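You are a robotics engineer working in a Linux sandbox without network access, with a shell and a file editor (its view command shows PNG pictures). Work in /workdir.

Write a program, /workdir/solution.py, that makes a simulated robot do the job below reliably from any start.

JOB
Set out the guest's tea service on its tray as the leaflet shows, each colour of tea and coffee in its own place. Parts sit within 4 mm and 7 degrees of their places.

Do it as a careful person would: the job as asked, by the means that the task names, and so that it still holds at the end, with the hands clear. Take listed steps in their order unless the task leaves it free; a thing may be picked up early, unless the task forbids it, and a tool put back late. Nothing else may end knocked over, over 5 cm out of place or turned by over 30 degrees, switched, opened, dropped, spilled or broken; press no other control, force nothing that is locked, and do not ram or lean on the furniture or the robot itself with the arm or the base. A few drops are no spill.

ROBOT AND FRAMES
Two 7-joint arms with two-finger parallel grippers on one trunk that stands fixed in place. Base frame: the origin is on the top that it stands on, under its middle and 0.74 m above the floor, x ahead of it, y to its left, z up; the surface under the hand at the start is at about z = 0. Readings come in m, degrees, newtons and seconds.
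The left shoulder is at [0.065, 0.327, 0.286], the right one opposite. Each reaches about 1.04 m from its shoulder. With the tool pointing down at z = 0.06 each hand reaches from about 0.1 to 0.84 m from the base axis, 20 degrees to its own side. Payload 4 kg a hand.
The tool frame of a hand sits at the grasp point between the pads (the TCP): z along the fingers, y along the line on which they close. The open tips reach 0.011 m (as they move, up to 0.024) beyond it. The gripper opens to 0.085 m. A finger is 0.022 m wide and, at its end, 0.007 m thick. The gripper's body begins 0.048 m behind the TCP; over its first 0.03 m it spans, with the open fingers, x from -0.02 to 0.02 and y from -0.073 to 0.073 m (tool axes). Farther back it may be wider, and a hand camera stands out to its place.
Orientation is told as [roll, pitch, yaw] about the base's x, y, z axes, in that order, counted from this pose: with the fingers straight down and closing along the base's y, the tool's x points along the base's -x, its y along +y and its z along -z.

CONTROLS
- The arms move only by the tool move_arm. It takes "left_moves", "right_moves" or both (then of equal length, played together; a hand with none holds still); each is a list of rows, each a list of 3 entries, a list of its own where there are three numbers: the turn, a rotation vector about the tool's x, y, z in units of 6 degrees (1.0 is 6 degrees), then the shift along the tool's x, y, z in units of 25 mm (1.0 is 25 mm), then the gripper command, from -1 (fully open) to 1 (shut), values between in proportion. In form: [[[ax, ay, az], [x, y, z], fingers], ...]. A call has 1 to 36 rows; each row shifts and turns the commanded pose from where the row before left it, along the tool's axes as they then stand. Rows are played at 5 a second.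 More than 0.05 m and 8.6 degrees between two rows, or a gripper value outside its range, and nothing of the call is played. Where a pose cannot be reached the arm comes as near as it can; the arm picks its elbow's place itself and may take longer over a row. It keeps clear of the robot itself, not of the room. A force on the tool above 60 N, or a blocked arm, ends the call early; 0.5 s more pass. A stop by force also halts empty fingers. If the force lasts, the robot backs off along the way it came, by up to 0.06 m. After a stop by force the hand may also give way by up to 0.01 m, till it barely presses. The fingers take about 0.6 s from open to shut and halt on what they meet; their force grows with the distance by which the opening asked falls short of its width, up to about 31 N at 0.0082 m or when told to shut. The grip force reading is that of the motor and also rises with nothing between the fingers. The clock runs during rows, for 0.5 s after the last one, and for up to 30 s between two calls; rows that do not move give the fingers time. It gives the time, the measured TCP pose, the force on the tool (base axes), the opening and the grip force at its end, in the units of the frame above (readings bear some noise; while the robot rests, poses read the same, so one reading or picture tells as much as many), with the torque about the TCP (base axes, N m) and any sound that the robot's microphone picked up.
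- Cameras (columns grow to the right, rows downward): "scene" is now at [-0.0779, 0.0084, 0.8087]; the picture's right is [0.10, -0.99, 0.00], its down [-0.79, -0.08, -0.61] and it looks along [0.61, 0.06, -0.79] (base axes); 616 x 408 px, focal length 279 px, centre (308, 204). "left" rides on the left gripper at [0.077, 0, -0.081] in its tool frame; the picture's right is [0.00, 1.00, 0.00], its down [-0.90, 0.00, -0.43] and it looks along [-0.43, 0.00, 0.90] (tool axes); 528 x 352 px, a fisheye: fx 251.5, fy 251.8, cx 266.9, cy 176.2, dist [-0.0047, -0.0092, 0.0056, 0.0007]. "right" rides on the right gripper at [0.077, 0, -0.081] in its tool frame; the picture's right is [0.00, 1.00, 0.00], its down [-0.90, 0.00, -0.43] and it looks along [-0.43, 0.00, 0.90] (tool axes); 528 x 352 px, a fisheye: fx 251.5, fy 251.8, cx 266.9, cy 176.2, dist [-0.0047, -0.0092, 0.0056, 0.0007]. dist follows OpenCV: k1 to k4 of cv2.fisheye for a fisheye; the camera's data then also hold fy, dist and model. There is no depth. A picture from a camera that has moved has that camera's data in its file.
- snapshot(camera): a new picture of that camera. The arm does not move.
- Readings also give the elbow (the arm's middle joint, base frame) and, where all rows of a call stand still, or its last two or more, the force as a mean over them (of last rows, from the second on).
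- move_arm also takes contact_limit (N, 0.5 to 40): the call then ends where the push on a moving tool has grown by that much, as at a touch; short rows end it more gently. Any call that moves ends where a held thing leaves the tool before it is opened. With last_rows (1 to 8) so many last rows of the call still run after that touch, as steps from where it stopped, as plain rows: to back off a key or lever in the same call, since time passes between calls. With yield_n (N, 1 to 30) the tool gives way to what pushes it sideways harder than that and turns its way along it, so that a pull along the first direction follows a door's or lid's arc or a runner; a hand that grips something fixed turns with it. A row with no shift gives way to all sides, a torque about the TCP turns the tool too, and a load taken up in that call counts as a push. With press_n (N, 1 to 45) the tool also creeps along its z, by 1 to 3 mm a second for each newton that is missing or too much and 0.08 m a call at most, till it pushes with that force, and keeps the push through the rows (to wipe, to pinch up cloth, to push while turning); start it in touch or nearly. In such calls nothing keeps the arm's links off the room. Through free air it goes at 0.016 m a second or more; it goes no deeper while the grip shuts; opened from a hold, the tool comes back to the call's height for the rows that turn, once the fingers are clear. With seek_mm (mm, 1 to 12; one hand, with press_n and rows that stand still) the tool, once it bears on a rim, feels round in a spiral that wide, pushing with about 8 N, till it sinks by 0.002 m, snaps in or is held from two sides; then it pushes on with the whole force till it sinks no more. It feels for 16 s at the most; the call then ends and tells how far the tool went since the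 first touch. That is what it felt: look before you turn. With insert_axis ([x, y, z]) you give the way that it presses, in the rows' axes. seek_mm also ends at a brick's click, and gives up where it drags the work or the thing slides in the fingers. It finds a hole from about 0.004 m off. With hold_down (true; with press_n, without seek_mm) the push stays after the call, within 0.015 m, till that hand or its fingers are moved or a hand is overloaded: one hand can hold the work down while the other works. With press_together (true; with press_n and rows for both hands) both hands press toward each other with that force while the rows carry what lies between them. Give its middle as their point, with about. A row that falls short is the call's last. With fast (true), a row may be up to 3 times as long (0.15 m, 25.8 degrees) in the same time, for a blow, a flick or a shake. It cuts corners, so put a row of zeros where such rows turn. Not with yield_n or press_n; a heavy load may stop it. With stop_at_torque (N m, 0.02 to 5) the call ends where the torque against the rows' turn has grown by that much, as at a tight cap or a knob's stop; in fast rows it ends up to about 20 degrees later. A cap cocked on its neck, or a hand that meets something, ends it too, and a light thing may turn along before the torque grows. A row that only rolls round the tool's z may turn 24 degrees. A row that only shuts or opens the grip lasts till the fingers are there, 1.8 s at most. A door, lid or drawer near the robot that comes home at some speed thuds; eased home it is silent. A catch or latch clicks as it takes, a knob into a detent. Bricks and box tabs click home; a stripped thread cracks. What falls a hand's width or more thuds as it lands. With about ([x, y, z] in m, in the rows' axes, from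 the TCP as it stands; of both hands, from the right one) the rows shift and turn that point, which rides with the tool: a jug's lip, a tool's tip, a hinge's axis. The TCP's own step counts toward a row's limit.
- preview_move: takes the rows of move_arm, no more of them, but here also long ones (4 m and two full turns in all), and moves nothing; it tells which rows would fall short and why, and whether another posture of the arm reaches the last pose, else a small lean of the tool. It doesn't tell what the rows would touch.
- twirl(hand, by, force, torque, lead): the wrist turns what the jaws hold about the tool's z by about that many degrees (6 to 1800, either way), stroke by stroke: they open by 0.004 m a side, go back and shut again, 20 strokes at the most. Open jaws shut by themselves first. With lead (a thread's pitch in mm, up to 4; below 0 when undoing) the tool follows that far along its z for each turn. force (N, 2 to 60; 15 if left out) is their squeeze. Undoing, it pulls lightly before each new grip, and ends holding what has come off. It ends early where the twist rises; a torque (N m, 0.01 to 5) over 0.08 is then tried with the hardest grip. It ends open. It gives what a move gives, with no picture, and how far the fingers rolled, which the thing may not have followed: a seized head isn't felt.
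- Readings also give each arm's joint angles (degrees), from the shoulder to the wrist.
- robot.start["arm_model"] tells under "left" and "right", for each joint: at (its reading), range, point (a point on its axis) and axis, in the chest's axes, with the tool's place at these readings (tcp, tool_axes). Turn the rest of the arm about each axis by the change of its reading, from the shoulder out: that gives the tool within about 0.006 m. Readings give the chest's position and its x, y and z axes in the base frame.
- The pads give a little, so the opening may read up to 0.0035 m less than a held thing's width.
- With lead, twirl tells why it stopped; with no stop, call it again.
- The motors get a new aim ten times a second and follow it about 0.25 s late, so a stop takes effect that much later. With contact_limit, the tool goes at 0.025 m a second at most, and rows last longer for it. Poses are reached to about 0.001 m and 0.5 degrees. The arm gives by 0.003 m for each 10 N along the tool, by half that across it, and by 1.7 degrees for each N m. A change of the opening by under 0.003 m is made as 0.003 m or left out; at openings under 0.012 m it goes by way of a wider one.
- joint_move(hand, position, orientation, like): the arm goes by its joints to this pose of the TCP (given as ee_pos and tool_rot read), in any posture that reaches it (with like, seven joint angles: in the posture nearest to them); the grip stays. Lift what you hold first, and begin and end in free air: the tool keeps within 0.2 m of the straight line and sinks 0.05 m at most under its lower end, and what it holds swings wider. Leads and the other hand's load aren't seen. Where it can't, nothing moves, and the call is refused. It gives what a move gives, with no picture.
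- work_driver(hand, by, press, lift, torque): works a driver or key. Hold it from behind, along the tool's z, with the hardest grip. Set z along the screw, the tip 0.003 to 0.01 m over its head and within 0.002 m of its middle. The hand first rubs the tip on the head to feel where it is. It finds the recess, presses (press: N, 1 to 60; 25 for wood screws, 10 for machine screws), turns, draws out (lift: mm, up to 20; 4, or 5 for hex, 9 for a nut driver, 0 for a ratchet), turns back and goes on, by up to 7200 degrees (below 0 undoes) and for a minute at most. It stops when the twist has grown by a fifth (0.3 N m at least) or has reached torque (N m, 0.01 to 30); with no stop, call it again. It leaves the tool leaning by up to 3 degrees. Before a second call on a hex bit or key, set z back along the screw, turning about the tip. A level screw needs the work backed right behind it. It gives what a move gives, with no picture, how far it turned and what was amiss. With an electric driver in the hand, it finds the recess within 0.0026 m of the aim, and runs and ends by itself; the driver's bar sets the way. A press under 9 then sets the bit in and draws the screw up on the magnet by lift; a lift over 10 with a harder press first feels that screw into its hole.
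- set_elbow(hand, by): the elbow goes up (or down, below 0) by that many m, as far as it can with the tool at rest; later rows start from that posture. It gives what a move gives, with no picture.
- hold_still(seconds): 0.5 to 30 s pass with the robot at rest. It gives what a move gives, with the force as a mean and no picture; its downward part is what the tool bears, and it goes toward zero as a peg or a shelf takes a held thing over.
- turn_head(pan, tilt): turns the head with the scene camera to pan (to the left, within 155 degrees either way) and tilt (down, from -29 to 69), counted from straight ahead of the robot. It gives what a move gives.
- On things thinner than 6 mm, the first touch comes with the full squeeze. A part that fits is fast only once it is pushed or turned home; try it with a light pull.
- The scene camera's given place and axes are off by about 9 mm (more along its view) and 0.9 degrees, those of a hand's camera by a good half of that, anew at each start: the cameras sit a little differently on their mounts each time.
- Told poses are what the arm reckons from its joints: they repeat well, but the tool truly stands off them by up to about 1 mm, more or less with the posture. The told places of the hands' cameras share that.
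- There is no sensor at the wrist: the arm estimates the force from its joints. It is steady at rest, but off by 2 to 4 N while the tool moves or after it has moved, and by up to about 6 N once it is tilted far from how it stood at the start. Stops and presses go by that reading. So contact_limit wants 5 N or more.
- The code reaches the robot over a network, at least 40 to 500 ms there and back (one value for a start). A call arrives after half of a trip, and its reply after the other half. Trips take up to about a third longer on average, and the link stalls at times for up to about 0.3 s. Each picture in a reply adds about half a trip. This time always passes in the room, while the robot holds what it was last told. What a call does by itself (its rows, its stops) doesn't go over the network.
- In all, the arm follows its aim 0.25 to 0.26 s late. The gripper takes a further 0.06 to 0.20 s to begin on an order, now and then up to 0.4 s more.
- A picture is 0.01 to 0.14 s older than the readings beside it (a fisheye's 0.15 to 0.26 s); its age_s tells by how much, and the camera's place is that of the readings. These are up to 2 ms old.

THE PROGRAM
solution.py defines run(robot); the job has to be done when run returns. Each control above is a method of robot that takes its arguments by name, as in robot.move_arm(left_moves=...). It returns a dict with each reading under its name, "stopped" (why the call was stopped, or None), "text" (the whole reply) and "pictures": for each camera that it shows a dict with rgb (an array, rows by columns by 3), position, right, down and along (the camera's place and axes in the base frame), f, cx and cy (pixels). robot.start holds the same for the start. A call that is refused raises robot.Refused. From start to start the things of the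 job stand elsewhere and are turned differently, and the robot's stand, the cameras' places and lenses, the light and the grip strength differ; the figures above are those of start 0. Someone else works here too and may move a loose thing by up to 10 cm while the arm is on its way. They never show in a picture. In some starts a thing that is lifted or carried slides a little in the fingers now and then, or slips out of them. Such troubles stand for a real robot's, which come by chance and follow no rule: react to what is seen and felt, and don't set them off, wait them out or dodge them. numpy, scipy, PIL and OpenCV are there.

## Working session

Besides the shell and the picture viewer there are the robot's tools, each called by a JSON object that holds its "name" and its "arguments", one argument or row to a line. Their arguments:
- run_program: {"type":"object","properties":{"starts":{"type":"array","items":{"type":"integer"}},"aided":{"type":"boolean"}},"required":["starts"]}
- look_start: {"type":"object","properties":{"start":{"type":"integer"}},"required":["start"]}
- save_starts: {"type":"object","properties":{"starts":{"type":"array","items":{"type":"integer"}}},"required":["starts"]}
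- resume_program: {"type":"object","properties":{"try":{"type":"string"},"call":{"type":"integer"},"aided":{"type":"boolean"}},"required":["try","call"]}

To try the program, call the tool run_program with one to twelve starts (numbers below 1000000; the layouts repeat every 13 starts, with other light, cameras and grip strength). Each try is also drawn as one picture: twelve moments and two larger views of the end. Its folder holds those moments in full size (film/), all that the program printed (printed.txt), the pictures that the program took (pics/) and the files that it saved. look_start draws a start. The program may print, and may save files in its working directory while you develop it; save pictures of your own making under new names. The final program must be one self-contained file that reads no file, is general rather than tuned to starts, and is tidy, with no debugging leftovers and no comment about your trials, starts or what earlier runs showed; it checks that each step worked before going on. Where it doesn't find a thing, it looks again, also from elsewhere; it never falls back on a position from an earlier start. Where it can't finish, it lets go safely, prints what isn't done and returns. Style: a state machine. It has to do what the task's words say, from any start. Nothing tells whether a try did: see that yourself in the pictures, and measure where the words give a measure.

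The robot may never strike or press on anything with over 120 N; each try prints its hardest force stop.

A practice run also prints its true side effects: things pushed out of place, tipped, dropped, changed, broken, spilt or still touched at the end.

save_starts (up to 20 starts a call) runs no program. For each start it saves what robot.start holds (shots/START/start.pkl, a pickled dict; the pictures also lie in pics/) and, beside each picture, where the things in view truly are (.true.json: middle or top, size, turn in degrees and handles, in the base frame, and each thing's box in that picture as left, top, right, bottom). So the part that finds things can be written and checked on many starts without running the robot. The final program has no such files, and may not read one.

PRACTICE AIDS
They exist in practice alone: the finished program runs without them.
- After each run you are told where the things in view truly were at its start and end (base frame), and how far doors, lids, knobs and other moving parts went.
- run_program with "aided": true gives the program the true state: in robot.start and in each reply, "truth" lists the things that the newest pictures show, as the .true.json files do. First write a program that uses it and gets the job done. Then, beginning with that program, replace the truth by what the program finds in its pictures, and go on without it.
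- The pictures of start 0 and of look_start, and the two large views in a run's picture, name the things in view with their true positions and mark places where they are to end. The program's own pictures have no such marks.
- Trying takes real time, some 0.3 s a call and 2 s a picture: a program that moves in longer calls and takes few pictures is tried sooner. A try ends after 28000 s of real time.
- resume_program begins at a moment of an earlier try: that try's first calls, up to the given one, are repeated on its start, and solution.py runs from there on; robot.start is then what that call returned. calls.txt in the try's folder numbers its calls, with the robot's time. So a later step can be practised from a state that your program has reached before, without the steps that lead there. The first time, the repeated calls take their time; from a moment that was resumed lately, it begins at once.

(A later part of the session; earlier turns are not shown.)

```bash
cd /workdir && ls && wc -l src/*.py && cat dev.sh build.sh
```

```text
build.sh
calls.py
dev.py
dev.sh
devlib.py
devser.py
devwrap.py
e1.py
fitlib.py
geo.py
kin.py
logs.py
lst.py
mont.py
pics
runs
seats.py
shapefit.py
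shots
solution.py
src
src_v1
start0
t.py
t10.py
t11.py
t12.py
t13.py
t2.py
t3.py
t4.py
t5.py
t6.py
t7.py
t8.py
t9.py
traycal.pkl
traycal.py
traycal2.py
v
  109 src/a_base.py
  236 src/b_shapes.py
  241 src/c_arm.py
  236 src/d_vision.py
  131 src/e_parts.py
  306 src/f_finding.py
  226 src/g_planning.py
  503 src/h_job.py
 1988 total
#!/bin/bash
cd /workdir; ./build.sh devser.py "$@" devwrap.py && python -c "import solution" && echo built
#!/bin/bash
cat src/*.py "$@" > solution.py
```

```bash
cd /workdir && cat src/a_base.py src/b_shapes.py
```

```text
"""Sets out the guest's tea service on its tray, step by step as the leaflet shows."""

import itertools
from collections import Counter
from dataclasses import dataclass, replace
from enum import Enum, auto
from functools import lru_cache

import cv2
import numpy as np
from scipy import ndimage
from scipy.spatial import cKDTree
from scipy.spatial.transform import Rotation

MM = 0.001
EX, EY, EZ = np.eye(3)
DOWN = np.diag([-1.0, 1.0, -1.0])


class Trouble(Exception):
    """A step did not go as planned."""


# --------------------------------------------------------------------------- geometry

def turn(vector):
    """The rotation matrix of a rotation vector."""
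    return cv2.Rodrigues(np.asarray(vector, float))[0]


def turn_of(matrix):
    """The rotation vector of a rotation matrix."""
    return Rotation.from_matrix(matrix).as_rotvec()


def about(axis, degrees):
    return turn(np.asarray(axis, float) * np.radians(degrees))


def unit(v):
    return v / np.maximum(np.linalg.norm(v, axis=-1, keepdims=True), 1e-12)


def wrap(degrees, period=360.0):
    return (degrees + period / 2) % period - period / 2


def heading(v):
    return float(np.degrees(np.arctan2(v[1], v[0])))


def angle_between(a, b):
    return float(np.degrees(np.arccos(np.clip(unit(a) @ unit(b), -1, 1))))


class Pose:
    """A rigid placement: origin p and axes R."""

    def __init__(self, p=(0, 0, 0), R=None):
        self.p = np.array(p, float)
        self.R = np.eye(3) if R is None else np.array(R, float)

    def __matmul__(self, other):
        return Pose(self.p + self.R @ other.p, self.R @ other.R)

    def __call__(self, points):
        return np.asarray(points) @ self.R.T + self.p

    @property
    def inverse(self):
        return Pose(-self.R.T @ self.p, self.R.T)

    @property
    def yaw(self):
        return heading(self.R[:, 0])

    @property
    def tilt(self):
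        return angle_between(self.R[:, 2], EZ)

    def shifted(self, by):
        return Pose(self.p + by, self.R)

    def apart(self, other, points):
        """How far the points move, at the most, from this pose to the other."""
        return float(np.linalg.norm(self(points) - other(points), axis=1).max())

    def at_height(self, z):
        return Pose([self.p[0], self.p[1], z], self.R)

    def turned(self, vector, pivot):
        R = turn(vector)
        return Pose(pivot + R @ (self.p - pivot), R @ self.R)


def level(x, y, z, yaw=0.0):
    return Pose([x, y, z], about(EZ, yaw))


def pointing(yaw, pitch=0.0):
    """Tool axes: fingers down, turned by yaw; a positive pitch swings the tips toward the camera's side."""
    return about(EZ, yaw) @ about(EY, pitch) @ DOWN


def lean_and_twist(R):
    """Splits tool axes into a lean from the vertical (a rotation vector) and the yaw before it."""
    lean = unit(np.cross(-EZ, R[:, 2])) * np.radians(angle_between(-EZ, R[:, 2]))
    return lean, heading((turn(-lean) @ R @ DOWN)[:, 0])


# --------------------------------------------------------------------------- shapes (given in mm)

def strokes(corners, spacing):
    """Points and tangents along the lines between pairs of corners."""
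    points, tangents = [], []
    for a, b in corners:
        a, b = np.array(a, float) * MM, np.array(b, float) * MM
        count = max(1, int(np.linalg.norm(b - a) / spacing + 0.37))
        points.append(a + (b - a) * ((np.arange(count) + 0.5) / count)[:, None])
        tangents.append(np.tile(unit(b - a), (count, 1)))
    return np.vstack(points), np.vstack(tangents)


def circle(radius, z, spacing, centre=(0, 0)):
    """Points and tangents around a level circle."""
    count = max(8, int(2 * np.pi * radius * MM / spacing))
    angles = np.arange(count) * 2 * np.pi / count
    out = np.c_[np.cos(angles), np.sin(angles), np.zeros(count)]
    return (out * radius + [*centre, z]) * MM, np.cross(EZ, out)


class Block:
    """A box between two corners."""

    def __init__(self, low, high):
        self.middle = (np.array(low) + high) / 2 * MM
        self.half = (np.array(high) - low) / 2 * MM
        corners = list(itertools.product(*zip(low, high)))
        self.lines = strokes([(corners[i], corners[i | bit]) for i in range(8) for bit in (1, 2, 4) if not i & bit],
                             5 * MM)
        self.skin = self.lines[0]

    def distance(self, points):
        d = np.abs(points - self.middle) - self.half
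        return np.linalg.norm(np.maximum(d, 0), axis=-1) + np.minimum(d.max(axis=-1), 0)

    def edges(self, eye):
        return self.lines


class Lathe:
    """A solid of revolution: a profile of (radius, height) from axis to axis.

    Its rings show as edges; its walls, and the bend between two of them, show only in outline."""

    def __init__(self, profile, rings, walls, bend=None):
        profile = np.array(profile, float)
        self.start, self.step = profile[:-1] * MM, np.diff(profile, axis=0) * MM
        rings = [circle(*(profile[r] if isinstance(r, int) else r), 4.5 * MM) for r in rings]
        self.rings = [np.vstack(part) for part in zip(*rings)]
        self.skin = np.vstack([circle(r, z, 6 * MM)[0] for r, z in profile if r])
        self.walls = strokes([(profile[i], profile[i + 1]) for i in walls], 4 * MM) if walls else None
        self.bend = bend and (*circle(*profile[bend], 4.5 * MM), self.step[bend - 1:bend + 1])

    def distance(self, points):
        r, z = np.hypot(points[..., 0], points[..., 1])[..., None], points[..., 2:]
        a, b = r - self.start[:, 0], z - self.start[:, 1]
        dr, dz = self.step.T
        s = np.clip((a * dr + b * dz) / (dr * dr + dz * dz), 0, 1)
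        size = np.sqrt(((a - s * dr) ** 2 + (b - s * dz) ** 2).min(axis=-1))
        crossings = ((b >= 0) != (b >= dz)) & ((b * dr - a * dz) * dz > 0)
        return np.where(crossings.sum(axis=-1) % 2, -size, size)

    def edges(self, eye):
        if self.walls is None:
            return self.rings
        (r, z), (dr, dz) = self.walls[0].T, self.walls[1].T
        cosine = (r + dr / dz * (eye[2] - z)) / max(np.hypot(eye[0], eye[1]), 1e-6)
        points, tangents = [self.rings[0]], [self.rings[1]]
        for side in (-1, 1):
            angle = np.arctan2(eye[1], eye[0]) + side * np.arccos(np.clip(cosine, -1, 1))
            c, s, real = np.cos(angle), np.sin(angle), np.abs(cosine) < 0.95
            points.append(np.c_[r * c, r * s, z][real])
            tangents.append(np.c_[dr * c, dr * s, dz][real])
        if self.bend:
            ring, along, slopes = self.bend
            below, above = (((eye - ring) * (dz * np.cross(along, EZ) - dr * EZ)).sum(axis=1) for dr, dz in slopes)
            points.append(ring[below * above < 0])
            tangents.append(along[below * above < 0])
        return np.vstack(points), np.vstack(tangents)


class Tube:
    """A bent rod."""

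    def __init__(self, path, radius):
        self.points, self.tangents = strokes(zip(path[:-1], path[1:]), 2.5 * MM)
        self.radius = radius * MM
        self.skin = np.vstack([self.edges(eye)[0] for eye in (EX, EY)])

    def distance(self, points):
        return np.linalg.norm(points[..., None, :] - self.points, axis=-1).min(axis=-1) - self.radius

    def edges(self, eye):
        side = unit(np.cross(self.tangents, eye - self.points)) * self.radius
        return np.vstack([self.points + side, self.points - side]), np.vstack([self.tangents] * 2)


class Slabs:
    """A convex outline in (y, z), counterclockwise, drawn out between two values of x and mirrored across y = 0."""

    def __init__(self, span, outline, spacing):
        self.span, outline = np.array(span) * MM, np.array(outline, float)
        self.normals = unit(np.roll(outline, -1, axis=0) - outline)[:, ::-1] * [1, -1]
        self.offsets = (self.normals * outline).sum(axis=1) * MM
        self.corners = np.array([[(x, side * y, z) for x in span for y, z in outline] for side in (-1, 1)]) * MM
        n = len(outline)
        pairs = [(i, i + n) for i in range(n)] + [(k + i, k + (i + 1) % n) for k in (0, n) for i in range(n)]
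        lines = [(half[i] / MM, half[j] / MM) for half in self.corners for i, j in pairs]
        self.skin = np.vstack([strokes(lines, spacing * MM)[0], *self.corners])

    def distance(self, points):
        flat = (np.c_[np.abs(points[:, 1]), points[:, 2]] @ self.normals.T - self.offsets).max(axis=1)
        along = np.maximum(self.span[0] - points[:, 0], points[:, 0] - self.span[1])
        return np.where((flat > 0) & (along > 0), np.hypot(flat, along), np.maximum(flat, along))


class Solid:
    """A union of pieces in one frame."""

    two_toned = False

    def __init__(self, *pieces):
        self.pieces = pieces
        self.skin = np.vstack([piece.skin for piece in pieces])
        self.middle = (self.skin.min(axis=0) + self.skin.max(axis=0)) / 2
        self.reach = np.linalg.norm(self.skin - self.middle, axis=1).max()
        spread = self.skin[np.linspace(0, len(self.skin) - 1, 40).astype(int)] - self.middle
        self.core = self.middle + spread * np.resize([0.25, 0.5, 0.75], 40)[:, None]

    def distance(self, points):
        return np.min([piece.distance(points) for piece in self.pieces], axis=0)

    def edges(self, eye):
        return [np.vstack(part) for part in zip(*(piece.edges(eye) for piece in self.pieces))]

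    def hides(self, points, eye, slack=0.5 * MM):
        """Which of the points lie behind the solid, seen from eye."""
        ray = unit(eye - points)
        along = ((self.middle - points) * ray).sum(axis=1)
        miss = np.linalg.norm(points + along[:, None] * ray - self.middle, axis=1)
        hidden = np.zeros(len(points), bool)
        live = np.flatnonzero(miss < self.reach)
        depth = np.maximum(along - self.reach, 1.2 * MM)
        for _ in range(14):
            if not live.size:
                break
            gap = self.distance(points[live] + depth[live, None] * ray[live])
            hidden[live] = gap < -slack
            depth[live] += np.maximum(gap + 1.2 * MM, 0.3 * depth[live].clip(max=8 * MM))
            live = live[(gap >= -slack) & (depth[live] < along[live] + self.reach)]
        return hidden

    def outline(self, eye):
        """Points and tangents of the edges that can be seen from eye."""
        points, tangents = self.edges(eye)
        seen = ~self.hides(points, eye)
        return points[seen], tangents[seen]


# The tray's frame: origin under its middle, x toward the guest (the saucers' side), y toward the tea box's side.
FLOOR, FRONT_DECK, REAR_DECK, BOX_TOP = 9.0, 15.0, 27.0, 34.0
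BOX = (-71.0, 108.0)
CARD_SLOT = (-80.0, 10.0)
SAUCER_POCKETS = [(66.0, -108.0), (66.0, 2.0)]
BOTTLE_POCKETS = [(-75.0, -128.0), (-75.0, -62.0)]
CAPSULE_ROWS = {"milk pot": 4.0, "teal capsule": 52.0, "gold capsule": 100.0}
CAPSULE_COLUMNS = (86.0, 139.0)


class Tray(Solid):
    """The tray. Its outline runs so that, seen from above, the darker side of each edge is on the right."""

    two_toned = True

    def __init__(self):
        x, y = BOX
        walls = [Block((x + a, y + b, 0), (x + c, y + d, BOX_TOP)) for a, b, c, d in
                 [(-52, -52, -45, 52), (45, -52, 52, 52), (-52, -52, 52, -45), (-52, 45, 52, 52)]]
        super().__init__(Block((-130, -170, 0), (130, 170, FLOOR)), Block((-19, -170, 0), (130, 170, FRONT_DECK)),
                         Block((-130, -170, 0), (-19, 51, REAR_DECK)), *walls)
        self.walls = Solid(*walls)
        pockets = [(centre, 29.0, FRONT_DECK) for centre in SAUCER_POCKETS]
        pockets += [(centre, 25.9, REAR_DECK) for centre in BOTTLE_POCKETS]
        pockets += [((row, column), 16.2 if name == "milk pot" else 19.2, FRONT_DECK)
                    for name, row in CAPSULE_ROWS.items() for column in CAPSULE_COLUMNS]
        self.rims = [np.vstack(part) for part in zip(*(circle(r, z, 5 * MM, centre) for centre, r, z in pockets))]
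        u, v = CARD_SLOT
        self.slot = strokes([((u + 2.6 * s, v + 28 * s, REAR_DECK), (u + 2.6 * s, v - 28 * s, REAR_DECK)) for s in (-1, 1)]
                            + [((u - s, v + 31 * s, REAR_DECK), (u + s, v + 31 * s, REAR_DECK)) for s in (-1, 1)], 4 * MM)
        self.borders = strokes([((130, 165, FRONT_DECK), (130, -165, FRONT_DECK)),
                                ((125, -170, FRONT_DECK), (-12, -170, FRONT_DECK)),
                                ((-25, -170, REAR_DECK), (-125, -170, REAR_DECK)),
                                ((-130, -165, REAR_DECK), (-130, 45, REAR_DECK)),
                                ((-12, 170, FRONT_DECK), (125, 170, FRONT_DECK))], 10 * MM)
        corners = [np.array([x + a, y + b, BOX_TOP]) for a, b in ((45, 45), (45, -45), (-45, -45), (-45, 45))]
        self.lips = strokes([(a + (b - a) * s, a + (b - a) * (s + 0.36))
                             for a, b in zip(corners, corners[1:] + corners[:1]) for s in (0.08, 0.56)], 4 * MM)

    def outline(self, eye):
        def facing(edge):
            return (unit(eye - edge[0]) * np.cross(edge[1], EZ)).sum(axis=1)

        floors = (np.c_[self.rims[0][:, :2], np.full(len(self.rims[0]), FLOOR * MM)], self.rims[1])
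        chosen = [(self.rims, facing(self.rims) > 0.05), (floors, facing(self.rims) < -0.15),
                  (self.slot, slice(None)), (self.borders, facing(self.borders) > 0.03),
                  (self.lips, facing(self.lips) > 0.12)]
        points, tangents = (np.vstack([edge[k][keep] for edge, keep in chosen]) for k in (0, 1))
        seen = points[:, 2] > (BOX_TOP - 1) * MM
        seen[~seen] = ~self.walls.hides(points[~seen], eye, slack=0.0)
        return points[seen], tangents[seen]


TRAY = Tray()

LOWER_DIVIDER = Solid(Block((-48.5, -1.5, 0), (48.5, 1.5, 32)))
UPPER_DIVIDER = Solid(Block((-48.5, -1.5, 0), (48.5, 1.5, 40)))
CARD = Solid(Block((-30, -2, 0), (30, 2, 85)))
CARTON = Solid(Block((-19, -19, 0), (19, 19, 50)))
CAPSULE = Solid(Lathe([(0, 0), (18.1, 0), (18.1, 1), (14.9, 1), (13.4, 22.8), (5.8, 28.5), (0, 28.5)],
                      rings=[2, 4, 5], walls=[3, 4]))
MILK_POT = Solid(Lathe([(0, 0), (13.6, 0), (16.3, 25), (18.4, 25), (18.4, 26), (0, 26)],
                       rings=[1, 4, (16.3, 26), (13.8, 26)], walls=[1]))
BOTTLE = Solid(Lathe([(0, 0), (25.2, 0), (25.2, 85), (12.1, 113), (12.1, 119), (14.5, 119), (14.5, 132), (0, 132)],
                     rings=[1, 5, 6, (25.2, 32.5), (25.2, 73)], walls=[1, 2, 5]))
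SAUCER = Solid(Lathe([(0, 0), (28, 0), (28, 8.3), (52.2, 17), (52.2, 20), (19.9, 12), (19.9, 9), (0, 9)],
                     rings=[4, 5], walls=[]))
CUP_BODY = Solid(Lathe([(0, 0), (17.6, 0), (26.3, 15), (29.2, 56), (26.1, 56), (23.3, 16), (15, 4), (0, 4)],
                       rings=[1, 3, 4], walls=[1, 2], bend=2))
HANDLE = Solid(Tube([(27, 0, 47), (37, 0, 47), (42, 0, 41), (42, 0, 27), (37, 0, 21), (25, 0, 21)], 3))
CUP = Solid(*CUP_BODY.pieces, *HANDLE.pieces)
HOLDER = Solid(Block((-22, -7, 0), (22, 7, 10)))
LEAFLET = Solid(Block((-297, -216, -1), (0, 216, 0)))
LEAFLET_STAND = Solid(Block((-305, -224, -15), (5, 224, 5)))
MAT = 9 * MM
```

```bash
cd /workdir && cat src/c_arm.py src/d_vision.py
```

```text
# --------------------------------------------------------------------------- the arms

FULL_OPEN = 0.0852
STILL = [0.0, 0.0, 0.0]
TOUCH = 6.0
WRIST = 0.31
CAMERA = np.array([0.077, 0.0, -0.081])
GAZE = np.array([-0.43, 0.0, 0.903])


def tip_reach(opening):
    """How far the finger tips reach beyond the TCP at an opening, both in mm."""
    return float(np.interp(opening, [12, 25, 40, 60, 85.2], [24.5, 24.0, 22.4, 18.8, 11.1]))


@lru_cache(maxsize=None)
def hand(opening, closing_to=None):
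    """The hand in the tool's frame at an opening (mm); with closing_to, the tips reach as far as they then will."""
    tip, half = tip_reach(closing_to or opening), opening / 2
    elbow = 64 + 0.22 * half
    return Solid(
        Slabs((-11, 11), [(half, tip), (half, tip - 6), (half + 7, tip - 6), (half + 7, tip)], 4),
        Slabs((-11, 11), [(half, tip - 6), (half, tip - 38), (half + 13.5, tip - 38), (half + 13.5, tip - 6)], 5),
        Slabs((-19, 19), [(half, tip - 38), (5, -88), (elbow, -88), (elbow, tip - 92), (half + 27, tip - 45),
                          (half + 13.5, tip - 38)], 9),
        Slabs((-20, 20), [(0, -47), (0, -80), (42, -80), (22, -47)], 12),
        Slabs((-57, 45), [(0, -77), (0, -300), (45, -300), (45, -77)], 20),
        Slabs((45, 102), [(0, -74), (0, -135), (25, -135), (25, -74)], 14))


class Chain:
    """The kinematics of one arm."""

    def __init__(self, model, chest):
        self.zero = np.radians(model["at"])
        self.limits = np.array(model["range"], float)
        self.points = np.array(model["point"]) + chest
        self.axes = unit(np.array(model["axis"], float))
        axes = Rotation.from_matrix(np.array(model["tool_axes"]).T).as_matrix()
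        self.tool = Pose(np.array(model["tcp"]) + chest, axes)
        self.shoulder = np.array([*self.points[0][:2], self.points[1][2]])
        self.sense = float(np.sign(self.axes[0][2]))

    def forward(self, q):
        """The tool's pose, and the points and axes of the joints, at joint angles q (radians)."""
        R, t, points, axes = np.eye(3), np.zeros(3), [], []
        for point, axis, angle in zip(self.points, self.axes, q - self.zero):
            points.append(R @ point + t)
            axes.append(R @ axis)
            step = turn(axis * angle)
            t = t + R @ (point - step @ point)
            R = R @ step
        return Pose(t, R) @ self.tool, np.array(points), np.array(axes)

    def posture(self, pose, margin=4.0):
        """Joint angles (degrees) with the elbow up that put the tool at pose, or None."""
        wrist = pose.p - WRIST * pose.R[:, 2] - self.shoulder
        if not 0.29 < np.linalg.norm(wrist) < 0.728:
            return None
        q = np.radians([0.0, 35.0, 0.0, 75.0, 0.0, 70.0, 0.0])
        q[0] = self.sense * np.radians(wrap(heading(wrist) - heading(self.forward(q)[0].p - self.shoulder)))
        tool, _, axes = self.forward(q)
        q[6] = np.radians(wrap(heading(pose.R[:, 1]) - heading(tool.R[:, 1]))) * np.sign(axes[6][2])
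        free = [0, 1, 3, 4, 5, 6]
        for _ in range(30):
            tool, points, axes = self.forward(q)
            error = np.r_[pose.p - tool.p, 0.3 * cv2.Rodrigues(pose.R @ tool.R.T)[0].ravel()]
            if np.linalg.norm(error) < 0.5 * MM:
                q = wrap(np.degrees(q))
                room = np.minimum(q - self.limits[:, 0], self.limits[:, 1] - q)
                return q if room.min() > margin and room[6] > 3 * margin and q[3] > 14 else None
            J = np.r_[np.cross(axes, tool.p - points).T, 0.3 * axes.T][:, free]
            step = np.linalg.solve(J.T @ J + 1e-5 * np.eye(6), J.T @ error)
            q[free] += step * min(1.0, 0.5 / np.abs(step).max())
        return None


class Rig:
    """The robot and its latest readings."""

    def __init__(self, robot):
        self.robot = robot
        self.readings = dict(robot.start)

    def call(self, control, **arguments):
        try:
            reply = getattr(self.robot, control)(**arguments)
        except self.robot.Refused as refusal:
            raise Trouble(f"{control} was refused: {refusal}") from None
        self.readings.update(reply)
        return reply


class Arm:
    """One arm with its gripper and its hand camera; aimed and asked are the pose and the opening last commanded."""

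    def __init__(self, rig, side):
        self.rig, self.side = rig, side
        self.chain = Chain(rig.readings["arm_model"][side], np.array(rig.readings["chest position"]))
        self.aimed, self.asked = self.pose, FULL_OPEN
        self.mount, self.cast = np.zeros(6), np.zeros(2)
        self.home = Pose([0.36, np.copysign(0.55, self.chain.shoulder[1]), 0.38],
                         pointing(180 + np.copysign(35, self.chain.shoulder[1])))

    def reading(self, name):
        return self.rig.readings[f"{self.side}_{name}"]

    @property
    def pose(self):
        return Pose(self.reading("ee_pos"),
                    Rotation.from_euler("xyz", self.reading("tool_rot"), degrees=True).as_matrix() @ DOWN)

    @property
    def joints(self):
        return np.array(self.reading("joint angles"))

    @property
    def opening(self):
        return self.reading("opening")

    @property
    def grip(self):
        return float(np.clip(1 - 2 * self.asked / FULL_OPEN, -1, 1))

    @property
    def calibrated(self):
        return bool(np.any(self.mount))

    @property
    def holding(self):
        return self.opening - self.asked > 1 * MM

    def play(self, poses, rest=0, **options):
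        """Runs the tool through poses, one to a row, then rests; tells why it was stopped, if it was."""
        poses = list(poses)
        while True:
            batch, poses = poses[:33], poses[33:]
            rows, last = [], self.aimed
            for pose in batch:
                step = last.inverse @ pose
                rows.append([(np.degrees(turn_of(step.R)) / 6).tolist(), (step.p / 0.025).tolist(), self.grip])
                last = pose
            if not poses:
                rows += [[STILL, STILL, self.grip]] * rest
            reply = self.rig.call("move_arm", **{f"{self.side}_moves": rows}, **options)
            distance, angle = self.off(last)
            stopped = reply["stopped"] or ("out of reach" if distance > 6 * MM or angle > 2.5 else None)
            self.aimed = self.pose if stopped else last
            if stopped or not poses:
                return stopped

    def line(self, start, end, joints, pace):
        """Poses along a straight line, turning the way round that keeps the wrist off its stop."""
        (lean0, twist0), (lean1, twist1) = lean_and_twist(start.R), lean_and_twist(end.R)
        spin = wrap(twist1 - twist0)
        if abs(spin) > 3 or np.linalg.norm(end.p - start.p) > 0.05:
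            goal = self.chain.posture(end, margin=0)
            if goal is not None:
                swing = heading(end.p - self.chain.shoulder) - heading(start.p - self.chain.shoulder)
                spin += 360 * round((wrap(swing) + self.chain.sense * (goal[6] - joints[6]) - spin) / 360)
                joints = goal
        count = max(np.linalg.norm(end.p - start.p) / pace,
                    (abs(spin) + np.degrees(np.linalg.norm(lean1 - lean0))) / 8)
        steps = np.ones(1) if count <= 1 else np.r_[0.5, np.ones(int(np.ceil(count - 1))), 0.5]
        return [Pose(start.p + s * (end.p - start.p), turn(lean0 + s * (lean1 - lean0)) @ pointing(twist0 + s * spin))
                for s in np.cumsum(steps) / steps.sum()], joints

    def off(self, goal):
        """How far the tool stands from goal, in metres and degrees."""
        pose = self.pose
        return np.linalg.norm(pose.p - goal.p), np.degrees(np.linalg.norm(turn_of(pose.R.T @ goal.R)))

    def go(self, *goals, pace=0.03, rest=1):
        """Moves through free air on straight lines, and checks that the tool has arrived."""
        poses, last, joints = [], self.aimed, self.joints
        for goal in goals:
            part, joints = self.line(last, goal, joints, pace)
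            poses += part
            last = goal
        stopped = self.play(poses, rest)
        if not stopped and self.off(last)[0] > 2.5 * MM:
            self.aimed = self.pose
            stopped = self.play([last], rest)
        if stopped:
            raise Trouble(f"the {self.side} hand fell short: {stopped}")

    def feel(self, point, pace, force=TOUCH):
        """Shifts the tool toward the point until it touches something; tells how far short of the point it is."""
        start = self.aimed
        way, length = unit(point - start.p), np.linalg.norm(point - start.p)
        steps = np.linspace(0, length, min(int(length / pace) + 2, 34))[1:]
        if self.play([start.shifted(way * step) for step in steps], rest=1, contact_limit=force):
            self.aimed = start.shifted(way * (way @ (self.pose.p - start.p)))
        return float(way @ (point - self.pose.p))

    def raised(self, pose, height):
        """The pose lifted to at least that height, and drawn in as far as the reach then asks."""
        pose = pose.at_height(max(pose.p[2], height))
        wrist = pose.p - WRIST * pose.R[:, 2] - self.chain.shoulder
        beyond = np.hypot(*wrist[:2]) - np.sqrt(max(0.722 ** 2 - wrist[2] ** 2, 0.01))
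        return pose.shifted(-unit(wrist * [1, 1, 0]) * max(beyond, 0))

    def sweep(self, goal):
        """The tool's poses on a swing to goal."""
        posture = self.chain.posture(goal, margin=0)
        if posture is None:
            return []
        return [self.chain.forward(q)[0] for q in np.radians(np.linspace(self.joints, posture, 24))]

    def swing(self, goal):
        """Goes to goal by the joints, which also brings the elbow back up."""
        posture = self.chain.posture(goal, margin=0)
        if posture is None:
            raise Trouble(f"the {self.side} hand does not reach that far")
        angles = Rotation.from_matrix(goal.R @ DOWN).as_euler("xyz", degrees=True)
        self.rig.call("joint_move", hand=self.side, position=goal.p.tolist(), orientation=angles.tolist(),
                      like=posture.tolist())
        self.aimed = goal
        if self.off(goal)[0] > 3 * MM:
            self.aimed = self.pose
            raise Trouble(f"the {self.side} arm was stopped on its swing")

    def open_to(self, width, rest=2):
        self.asked = float(np.clip(width, 0, FULL_OPEN))
        return self.play([], rest)

    def close_on(self, width, squeeze):
        """Closes the jaws by squeeze beyond the width that they meet; tells whether that is about the given one."""
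        met = width
        for _ in range(3):
            self.open_to(met - squeeze, rest=3)
            if self.opening - self.asked > 0.6 * min(squeeze, 4 * MM):
                break
            met = self.opening - 1 * MM
        return self.holding and abs(self.opening - width) < 1.5 * MM + 0.15 * width

    def look(self):
        picture = self.rig.call("snapshot", camera=self.side)["pictures"][self.side]
        return View(picture, self.mount, self.cast, self.pose, self.opening)


# --------------------------------------------------------------------------- pictures

TONES = np.array([[1 / 3, 1.4, -0.6], [1 / 3, -1.4, -0.6], [1 / 3, 0.0, 1.2]], np.float32)
POCKET_HUE = np.array([0.065, -0.115])
WHITE = ((0.0, 0.02), (0.0, -0.02), 0.028)


def doubled(normals):
    """Directions with their angles doubled, so that opposite ones agree."""
    return np.c_[normals[:, 0] ** 2 - normals[:, 1] ** 2, 2 * normals[:, 0] * normals[:, 1]]


class View:
    """A picture with its camera; mount corrects the camera's told place and axes, cast its colours."""

    def __init__(self, picture, mount=np.zeros(6), cast=np.zeros(2), tool=None, opening=FULL_OPEN):
        self.picture, self.cast, self.tool, self.opening = picture, cast, tool, opening
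        self.rgb = np.asarray(picture["rgb"], np.float32)
        self.focal = np.array([picture["f"], picture.get("fy", picture["f"])])
        self.centre = np.array([picture["cx"], picture["cy"]])
        self.dist = picture["dist"] if picture.get("model") == "fisheye" else None
        self.correct(mount)
        self.tones = cv2.GaussianBlur(self.rgb, (0, 0), 0.7) @ TONES
        dx, dy = (cv2.Sobel(self.tones, cv2.CV_32F, *order) / 8 for order in ((1, 0), (0, 1)))
        energy = (dx * dx + dy * dy).sum(axis=2)
        self.grain = float(np.sqrt(np.median(energy[60:260, 120:400])))
        floor = (1.5 * self.grain + 0.015 * self.tones[..., 0]) ** 2
        flow = np.dstack([(dx * dx - dy * dy).sum(axis=2), 2 * (dx * dy).sum(axis=2)])
        self.flow = cv2.GaussianBlur(flow / (energy + floor)[..., None], (0, 0), 0.8)
        soft = cv2.GaussianBlur(self.rgb, (0, 0), 1.2)
        logs = np.log(soft + 6)
        self.chroma, self.glare = logs[..., ::2] - logs[..., 1:2], soft.min(axis=2) > 225
        self.maps = {}

    def likeness(self, hue):
        """How like the hue each pixel is, from 0 to 1."""
        if hue not in self.maps:
            pale, deep, spread = (np.array(part) for part in hue)
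            apart = (self.chroma - self.cast) * ~self.glare[..., None] - pale
            apart -= np.clip(apart @ (deep - pale) / np.sum((deep - pale) ** 2), 0, 1)[..., None] * (deep - pale)
            self.maps[hue] = np.exp(-0.5 * (apart ** 2).sum(axis=2) / spread ** 2).astype(np.float32)
            if hue == WHITE:
                usual = np.median(self.tones[..., 0][~self.blocked])
                self.maps[hue] *= np.clip(self.tones[..., 0] / usual * 4 - 1.2, 0, 1)
        return self.maps[hue]

    def correct(self, mount):
        told = np.array([self.picture[k] for k in ("right", "down", "along")], float)
        self.eye = np.asarray(self.picture["position"], float) + mount[:3] @ told
        self.axes = turn(-mount[3:]) @ told
        height, width = self.rgb.shape[:2]
        blocked = np.ones((height, width), np.uint8)
        blocked[4:-4, 4:-4] = 0
        if self.dist is not None:
            rows, columns = np.ogrid[:height, :width]
            blocked[np.hypot(columns - self.centre[0], rows - self.centre[1]) > self.focal[0]] = 1
        if self.tool is not None:
            fingers = np.zeros_like(blocked)
            for slabs in hand(round(self.opening / MM)).pieces[:4]:
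                for corners in self.project(self.tool(slabs.corners)):
                    cv2.fillConvexPoly(fingers, cv2.convexHull(corners.round().astype(np.int32)), 1)
            size = 9 if np.any(mount) else 37
            blocked |= cv2.dilate(fingers, np.ones((size, size), np.uint8))
        self.blocked = blocked.astype(bool)

    def project(self, points):
        local = (np.asarray(points) - self.eye) @ self.axes.T
        if self.dist is None:
            return self.centre + self.focal * local[..., :2] / np.maximum(local[..., 2:], 1e-3)
        side = np.maximum(np.hypot(local[..., 0], local[..., 1]), 1e-12)
        angle = np.arctan2(side, local[..., 2]).clip(max=1.4)
        bent = angle * np.polyval([*self.dist[::-1], 1.0], angle * angle)
        return self.centre + self.focal * local[..., :2] * (bent / side)[..., None]

    def cells(self, pixels):
        """Row and column of each pixel, kept inside the picture."""
        height, width = self.blocked.shape
        return ((pixels[..., 1] + 0.5).astype(int).clip(0, height - 1),
                (pixels[..., 0] + 0.5).astype(int).clip(0, width - 1))

    def sees(self, points):
        return ~self.blocked[self.cells(self.project(points))]

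    def trace(self, points, tangents):
        """Where edge points show, their normals there, and the pixels they move across per metre of shift."""
        pixels = self.project(points)
        slopes = (self.project(points[:, None] + 1e-5 * np.eye(3)) - pixels[:, None]) / 1e-5
        normals = unit(np.einsum("nk,nki->ni", tangents, slopes))[:, ::-1] * [-1, 1]
        return pixels, normals, np.einsum("nki,ni->nk", slopes, normals)

    def nearest_edges(self, pixels, normals, span, two_toned=False):
        """The offset along each normal to the best edge within span pixels, and whether there is one.

        With two_toned, only edges count that get darker along the normal."""
        steps = np.arange(-span - 1.5, span + 1.6, 0.5)
        grid = (pixels[:, None] + normals[:, None] * steps[:, None]).astype(np.float32)
        tones = cv2.remap(self.tones, grid[..., 0], grid[..., 1], cv2.INTER_CUBIC)
        change = tones[:, :-2] - tones[:, 2:]
        strength = change[..., 0] if two_toned else np.linalg.norm(change, axis=2)
        before, here, after = strength[:, :-2], strength[:, 1:-1], strength[:, 2:]
        steps, grid = steps[2:-2], grid[:, 2:-2]
        cells = self.cells(grid)
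        aligned = (self.flow[cells] * doubled(normals)[:, None]).sum(axis=2)
        merit = (np.sqrt(here.clip(0)) * (here >= before) * (here > after) * (aligned > 0.25) * ~self.blocked[cells]
                 * np.exp(-0.8 * (steps / span) ** 2))
        best, rows = merit.argmax(axis=1), np.arange(len(pixels))
        a, b, c = before[rows, best], here[rows, best], after[rows, best]
        return steps[best] + 0.25 * (a - c) / np.minimum(a - 2 * b + c, -1e-9), merit[rows, best] > 0


def unhidden(points, view, others):
    """Which of the points neither the fingers nor the others (pairs of solid and pose) hide."""
    seen = view.sees(points)
    for other, place in others:
        inverse = place.inverse
        seen[seen] = ~other.hides(inverse(points[seen]), inverse(view.eye), slack=-1 * MM)
    return seen


def visible_outline(solid, pose, view, others=()):
    """Points and tangents of the solid's edges that show in the view."""
    points, tangents = solid.outline(pose.inverse(view.eye))
    points, tangents = pose(points), tangents @ pose.R.T
    seen = unhidden(points, view, others)
    return points[seen], tangents[seen]


def agreement(solid, pose, view, shifts, most=70):
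    """For each shift of the pose: the summed agreement of outline and picture, and how much of the outline shows."""
    points, tangents = solid.outline(pose.inverse(view.eye))
    pick = np.linspace(0, len(points) - 1, min(most, len(points))).astype(int)
    points, tangents = pose(points[pick]), tangents[pick] @ pose.R.T
    _, normals, _ = view.trace(points, tangents)
    cells = view.cells(view.project(points + shifts[:, None]))
    seen = ~view.blocked[cells]
    fits = (view.flow[cells] * doubled(normals)).sum(axis=2)
    return (fits * seen).mean(axis=1), seen.mean(axis=1)


def grid(half_x, half_y, step, heights=(0.0,)):
    xs, ys = (np.arange(-int(half / step), int(half / step) + 1) * step for half in (half_x, half_y))
    return np.array(list(itertools.product(xs, ys, heights)))


def robust_solve(J, offsets, scale, stiffness, drift, weights=1.0):
    """The step that best explains the offsets (pixels), held back toward where the unknowns began."""
    step = np.zeros(J.shape[1])
    for _ in range(5):
        w = weights / (1 + ((offsets - J @ step) / scale) ** 2)
        step = np.linalg.solve((J.T * w) @ J + np.diag(stiffness), (J.T * w) @ offsets - stiffness * drift)
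    return step


@dataclass
class Fit:
    pose: Pose
    support: float
    count: int


def align(solid, pose, views, slack, spans=(4, 2.5, 1.5, 1.5), others=(), axes=np.eye(3), pivot=None, focus=None):
    """Moves the solid until its outline lies on the pictures' edges.

    slack tells how freely it may shift along (mm) and turn about (degrees) the given axes, through pivot.
    With focus, edges near that point count most."""
    slack = np.maximum(np.r_[np.array(slack[:3]) * MM, np.radians(slack[3:])], 1e-7)
    pivot = pose(solid.middle) if pivot is None else pivot
    drift, support, count = np.zeros(6), 0.0, 0
    for span in spans:
        rows, offsets, weights, count = [], [], [], 0
        for view in views:
            points, tangents = visible_outline(solid, pose, view, others)
            if len(points) < 5:
                continue
            pixels, normals, slopes = view.trace(points, tangents)
            offset, found = view.nearest_edges(pixels, normals, span, solid.two_toned)
            rows.append(np.c_[slopes @ axes, np.cross(points - pivot, slopes) @ axes][found])
            offsets.append(offset[found])
            distance = np.linalg.norm(points[found] - focus, axis=1) if focus is not None else 0 * offset[found]
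            weights.append(1 / (1 + (distance / 0.07) ** 2))
            count += len(points)
        if not rows or sum(map(len, rows)) < 8:
            return Fit(pose, 0.0, count)
        J, offsets = np.vstack(rows), np.concatenate(offsets)
        step = robust_solve(J, offsets, max(0.5, span / 3), 1 / slack ** 2, drift, np.concatenate(weights))
        support = float((np.abs(offsets - J @ step) < 1.0).sum() / count)
        pose = pose.turned(axes @ step[3:], pivot).shifted(axes @ step[:3])
        pivot, drift = pivot + axes @ step[:3], drift + step
    return Fit(pose, support, count)


def seek_tray(views, near, reach, spread):
    """The level pose, within reach (m, x and y) and spread (degrees) of near, at which the tray shows best."""
    distance = min(np.linalg.norm(view.eye - near.p) for view in views)
    shifts, guesses = grid(*reach, 0.003 + 0.004 * distance), []
    for yaw in range(-spread, spread + 1, 2 if distance < 0.6 else 4):
        pose = level(*near.p, near.yaw + yaw)
        scores = np.mean([agreement(TRAY, pose, view, shifts, 150)[0] for view in views], axis=0)
        guesses.append((scores.max(), pose.shifted(shifts[scores.argmax()])))
    return max(guesses, key=lambda pair: pair[0])


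def calibrate(views, tray, others=()):
    """Finds how a hand camera sits on its mount, and the tray's pose, from pictures of the tray."""
    mount = np.zeros(6)
    stiffness = 1 / np.r_[[8 * MM] * 3, [0.015] * 3, 1.0, 1.0, 1.0] ** 2
    for span in (12, 12, 9, 7, 5, 3, 2, 1.5, 1.5):
        rows, offsets, count = [], [], 0
        for view in views:
            points, tangents = visible_outline(TRAY, tray, view, others)
            if len(points) < 5:
                continue
            pixels, normals, slopes = view.trace(points, tangents)
            offset, found = view.nearest_edges(pixels, normals, span, True)
            rows.append(np.c_[-slopes @ view.axes.T, -np.cross(points - view.eye, slopes) @ view.axes.T,
                              slopes[:, :2], np.cross(points - tray.p, slopes)[:, 2]][found])
            offsets.append(offset[found])
            count += len(points)
        if count < 100:
            return mount, Fit(tray, 0.0, count)
        J, offsets = np.vstack(rows), np.concatenate(offsets)
        step = robust_solve(J, offsets, max(0.5, span / 4), stiffness, np.r_[mount, 0, 0, 0])
        mount = mount + step[:6]
        tray = tray.turned(step[8] * EZ, tray.p).shifted([*step[6:8], 0])
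        for view in views:
            view.correct(mount)
    return mount, Fit(tray, float((np.abs(offsets - J @ step) < 1.0).sum() / count), count)


def colour_cast(views, tray):
    """A camera's colour cast, from the pale floors of the tray's pockets."""
    centres = SAUCER_POCKETS + [(row, column) for row in CAPSULE_ROWS.values() for column in CAPSULE_COLUMNS]
    points = tray(np.vstack([circle(6, FLOOR, MM, centre)[0] for centre in centres]))
    samples = [view.chroma[view.cells(view.project(points[view.sees(points)]))] for view in views]
    return np.median(np.vstack(samples), axis=0) - POCKET_HUE
```

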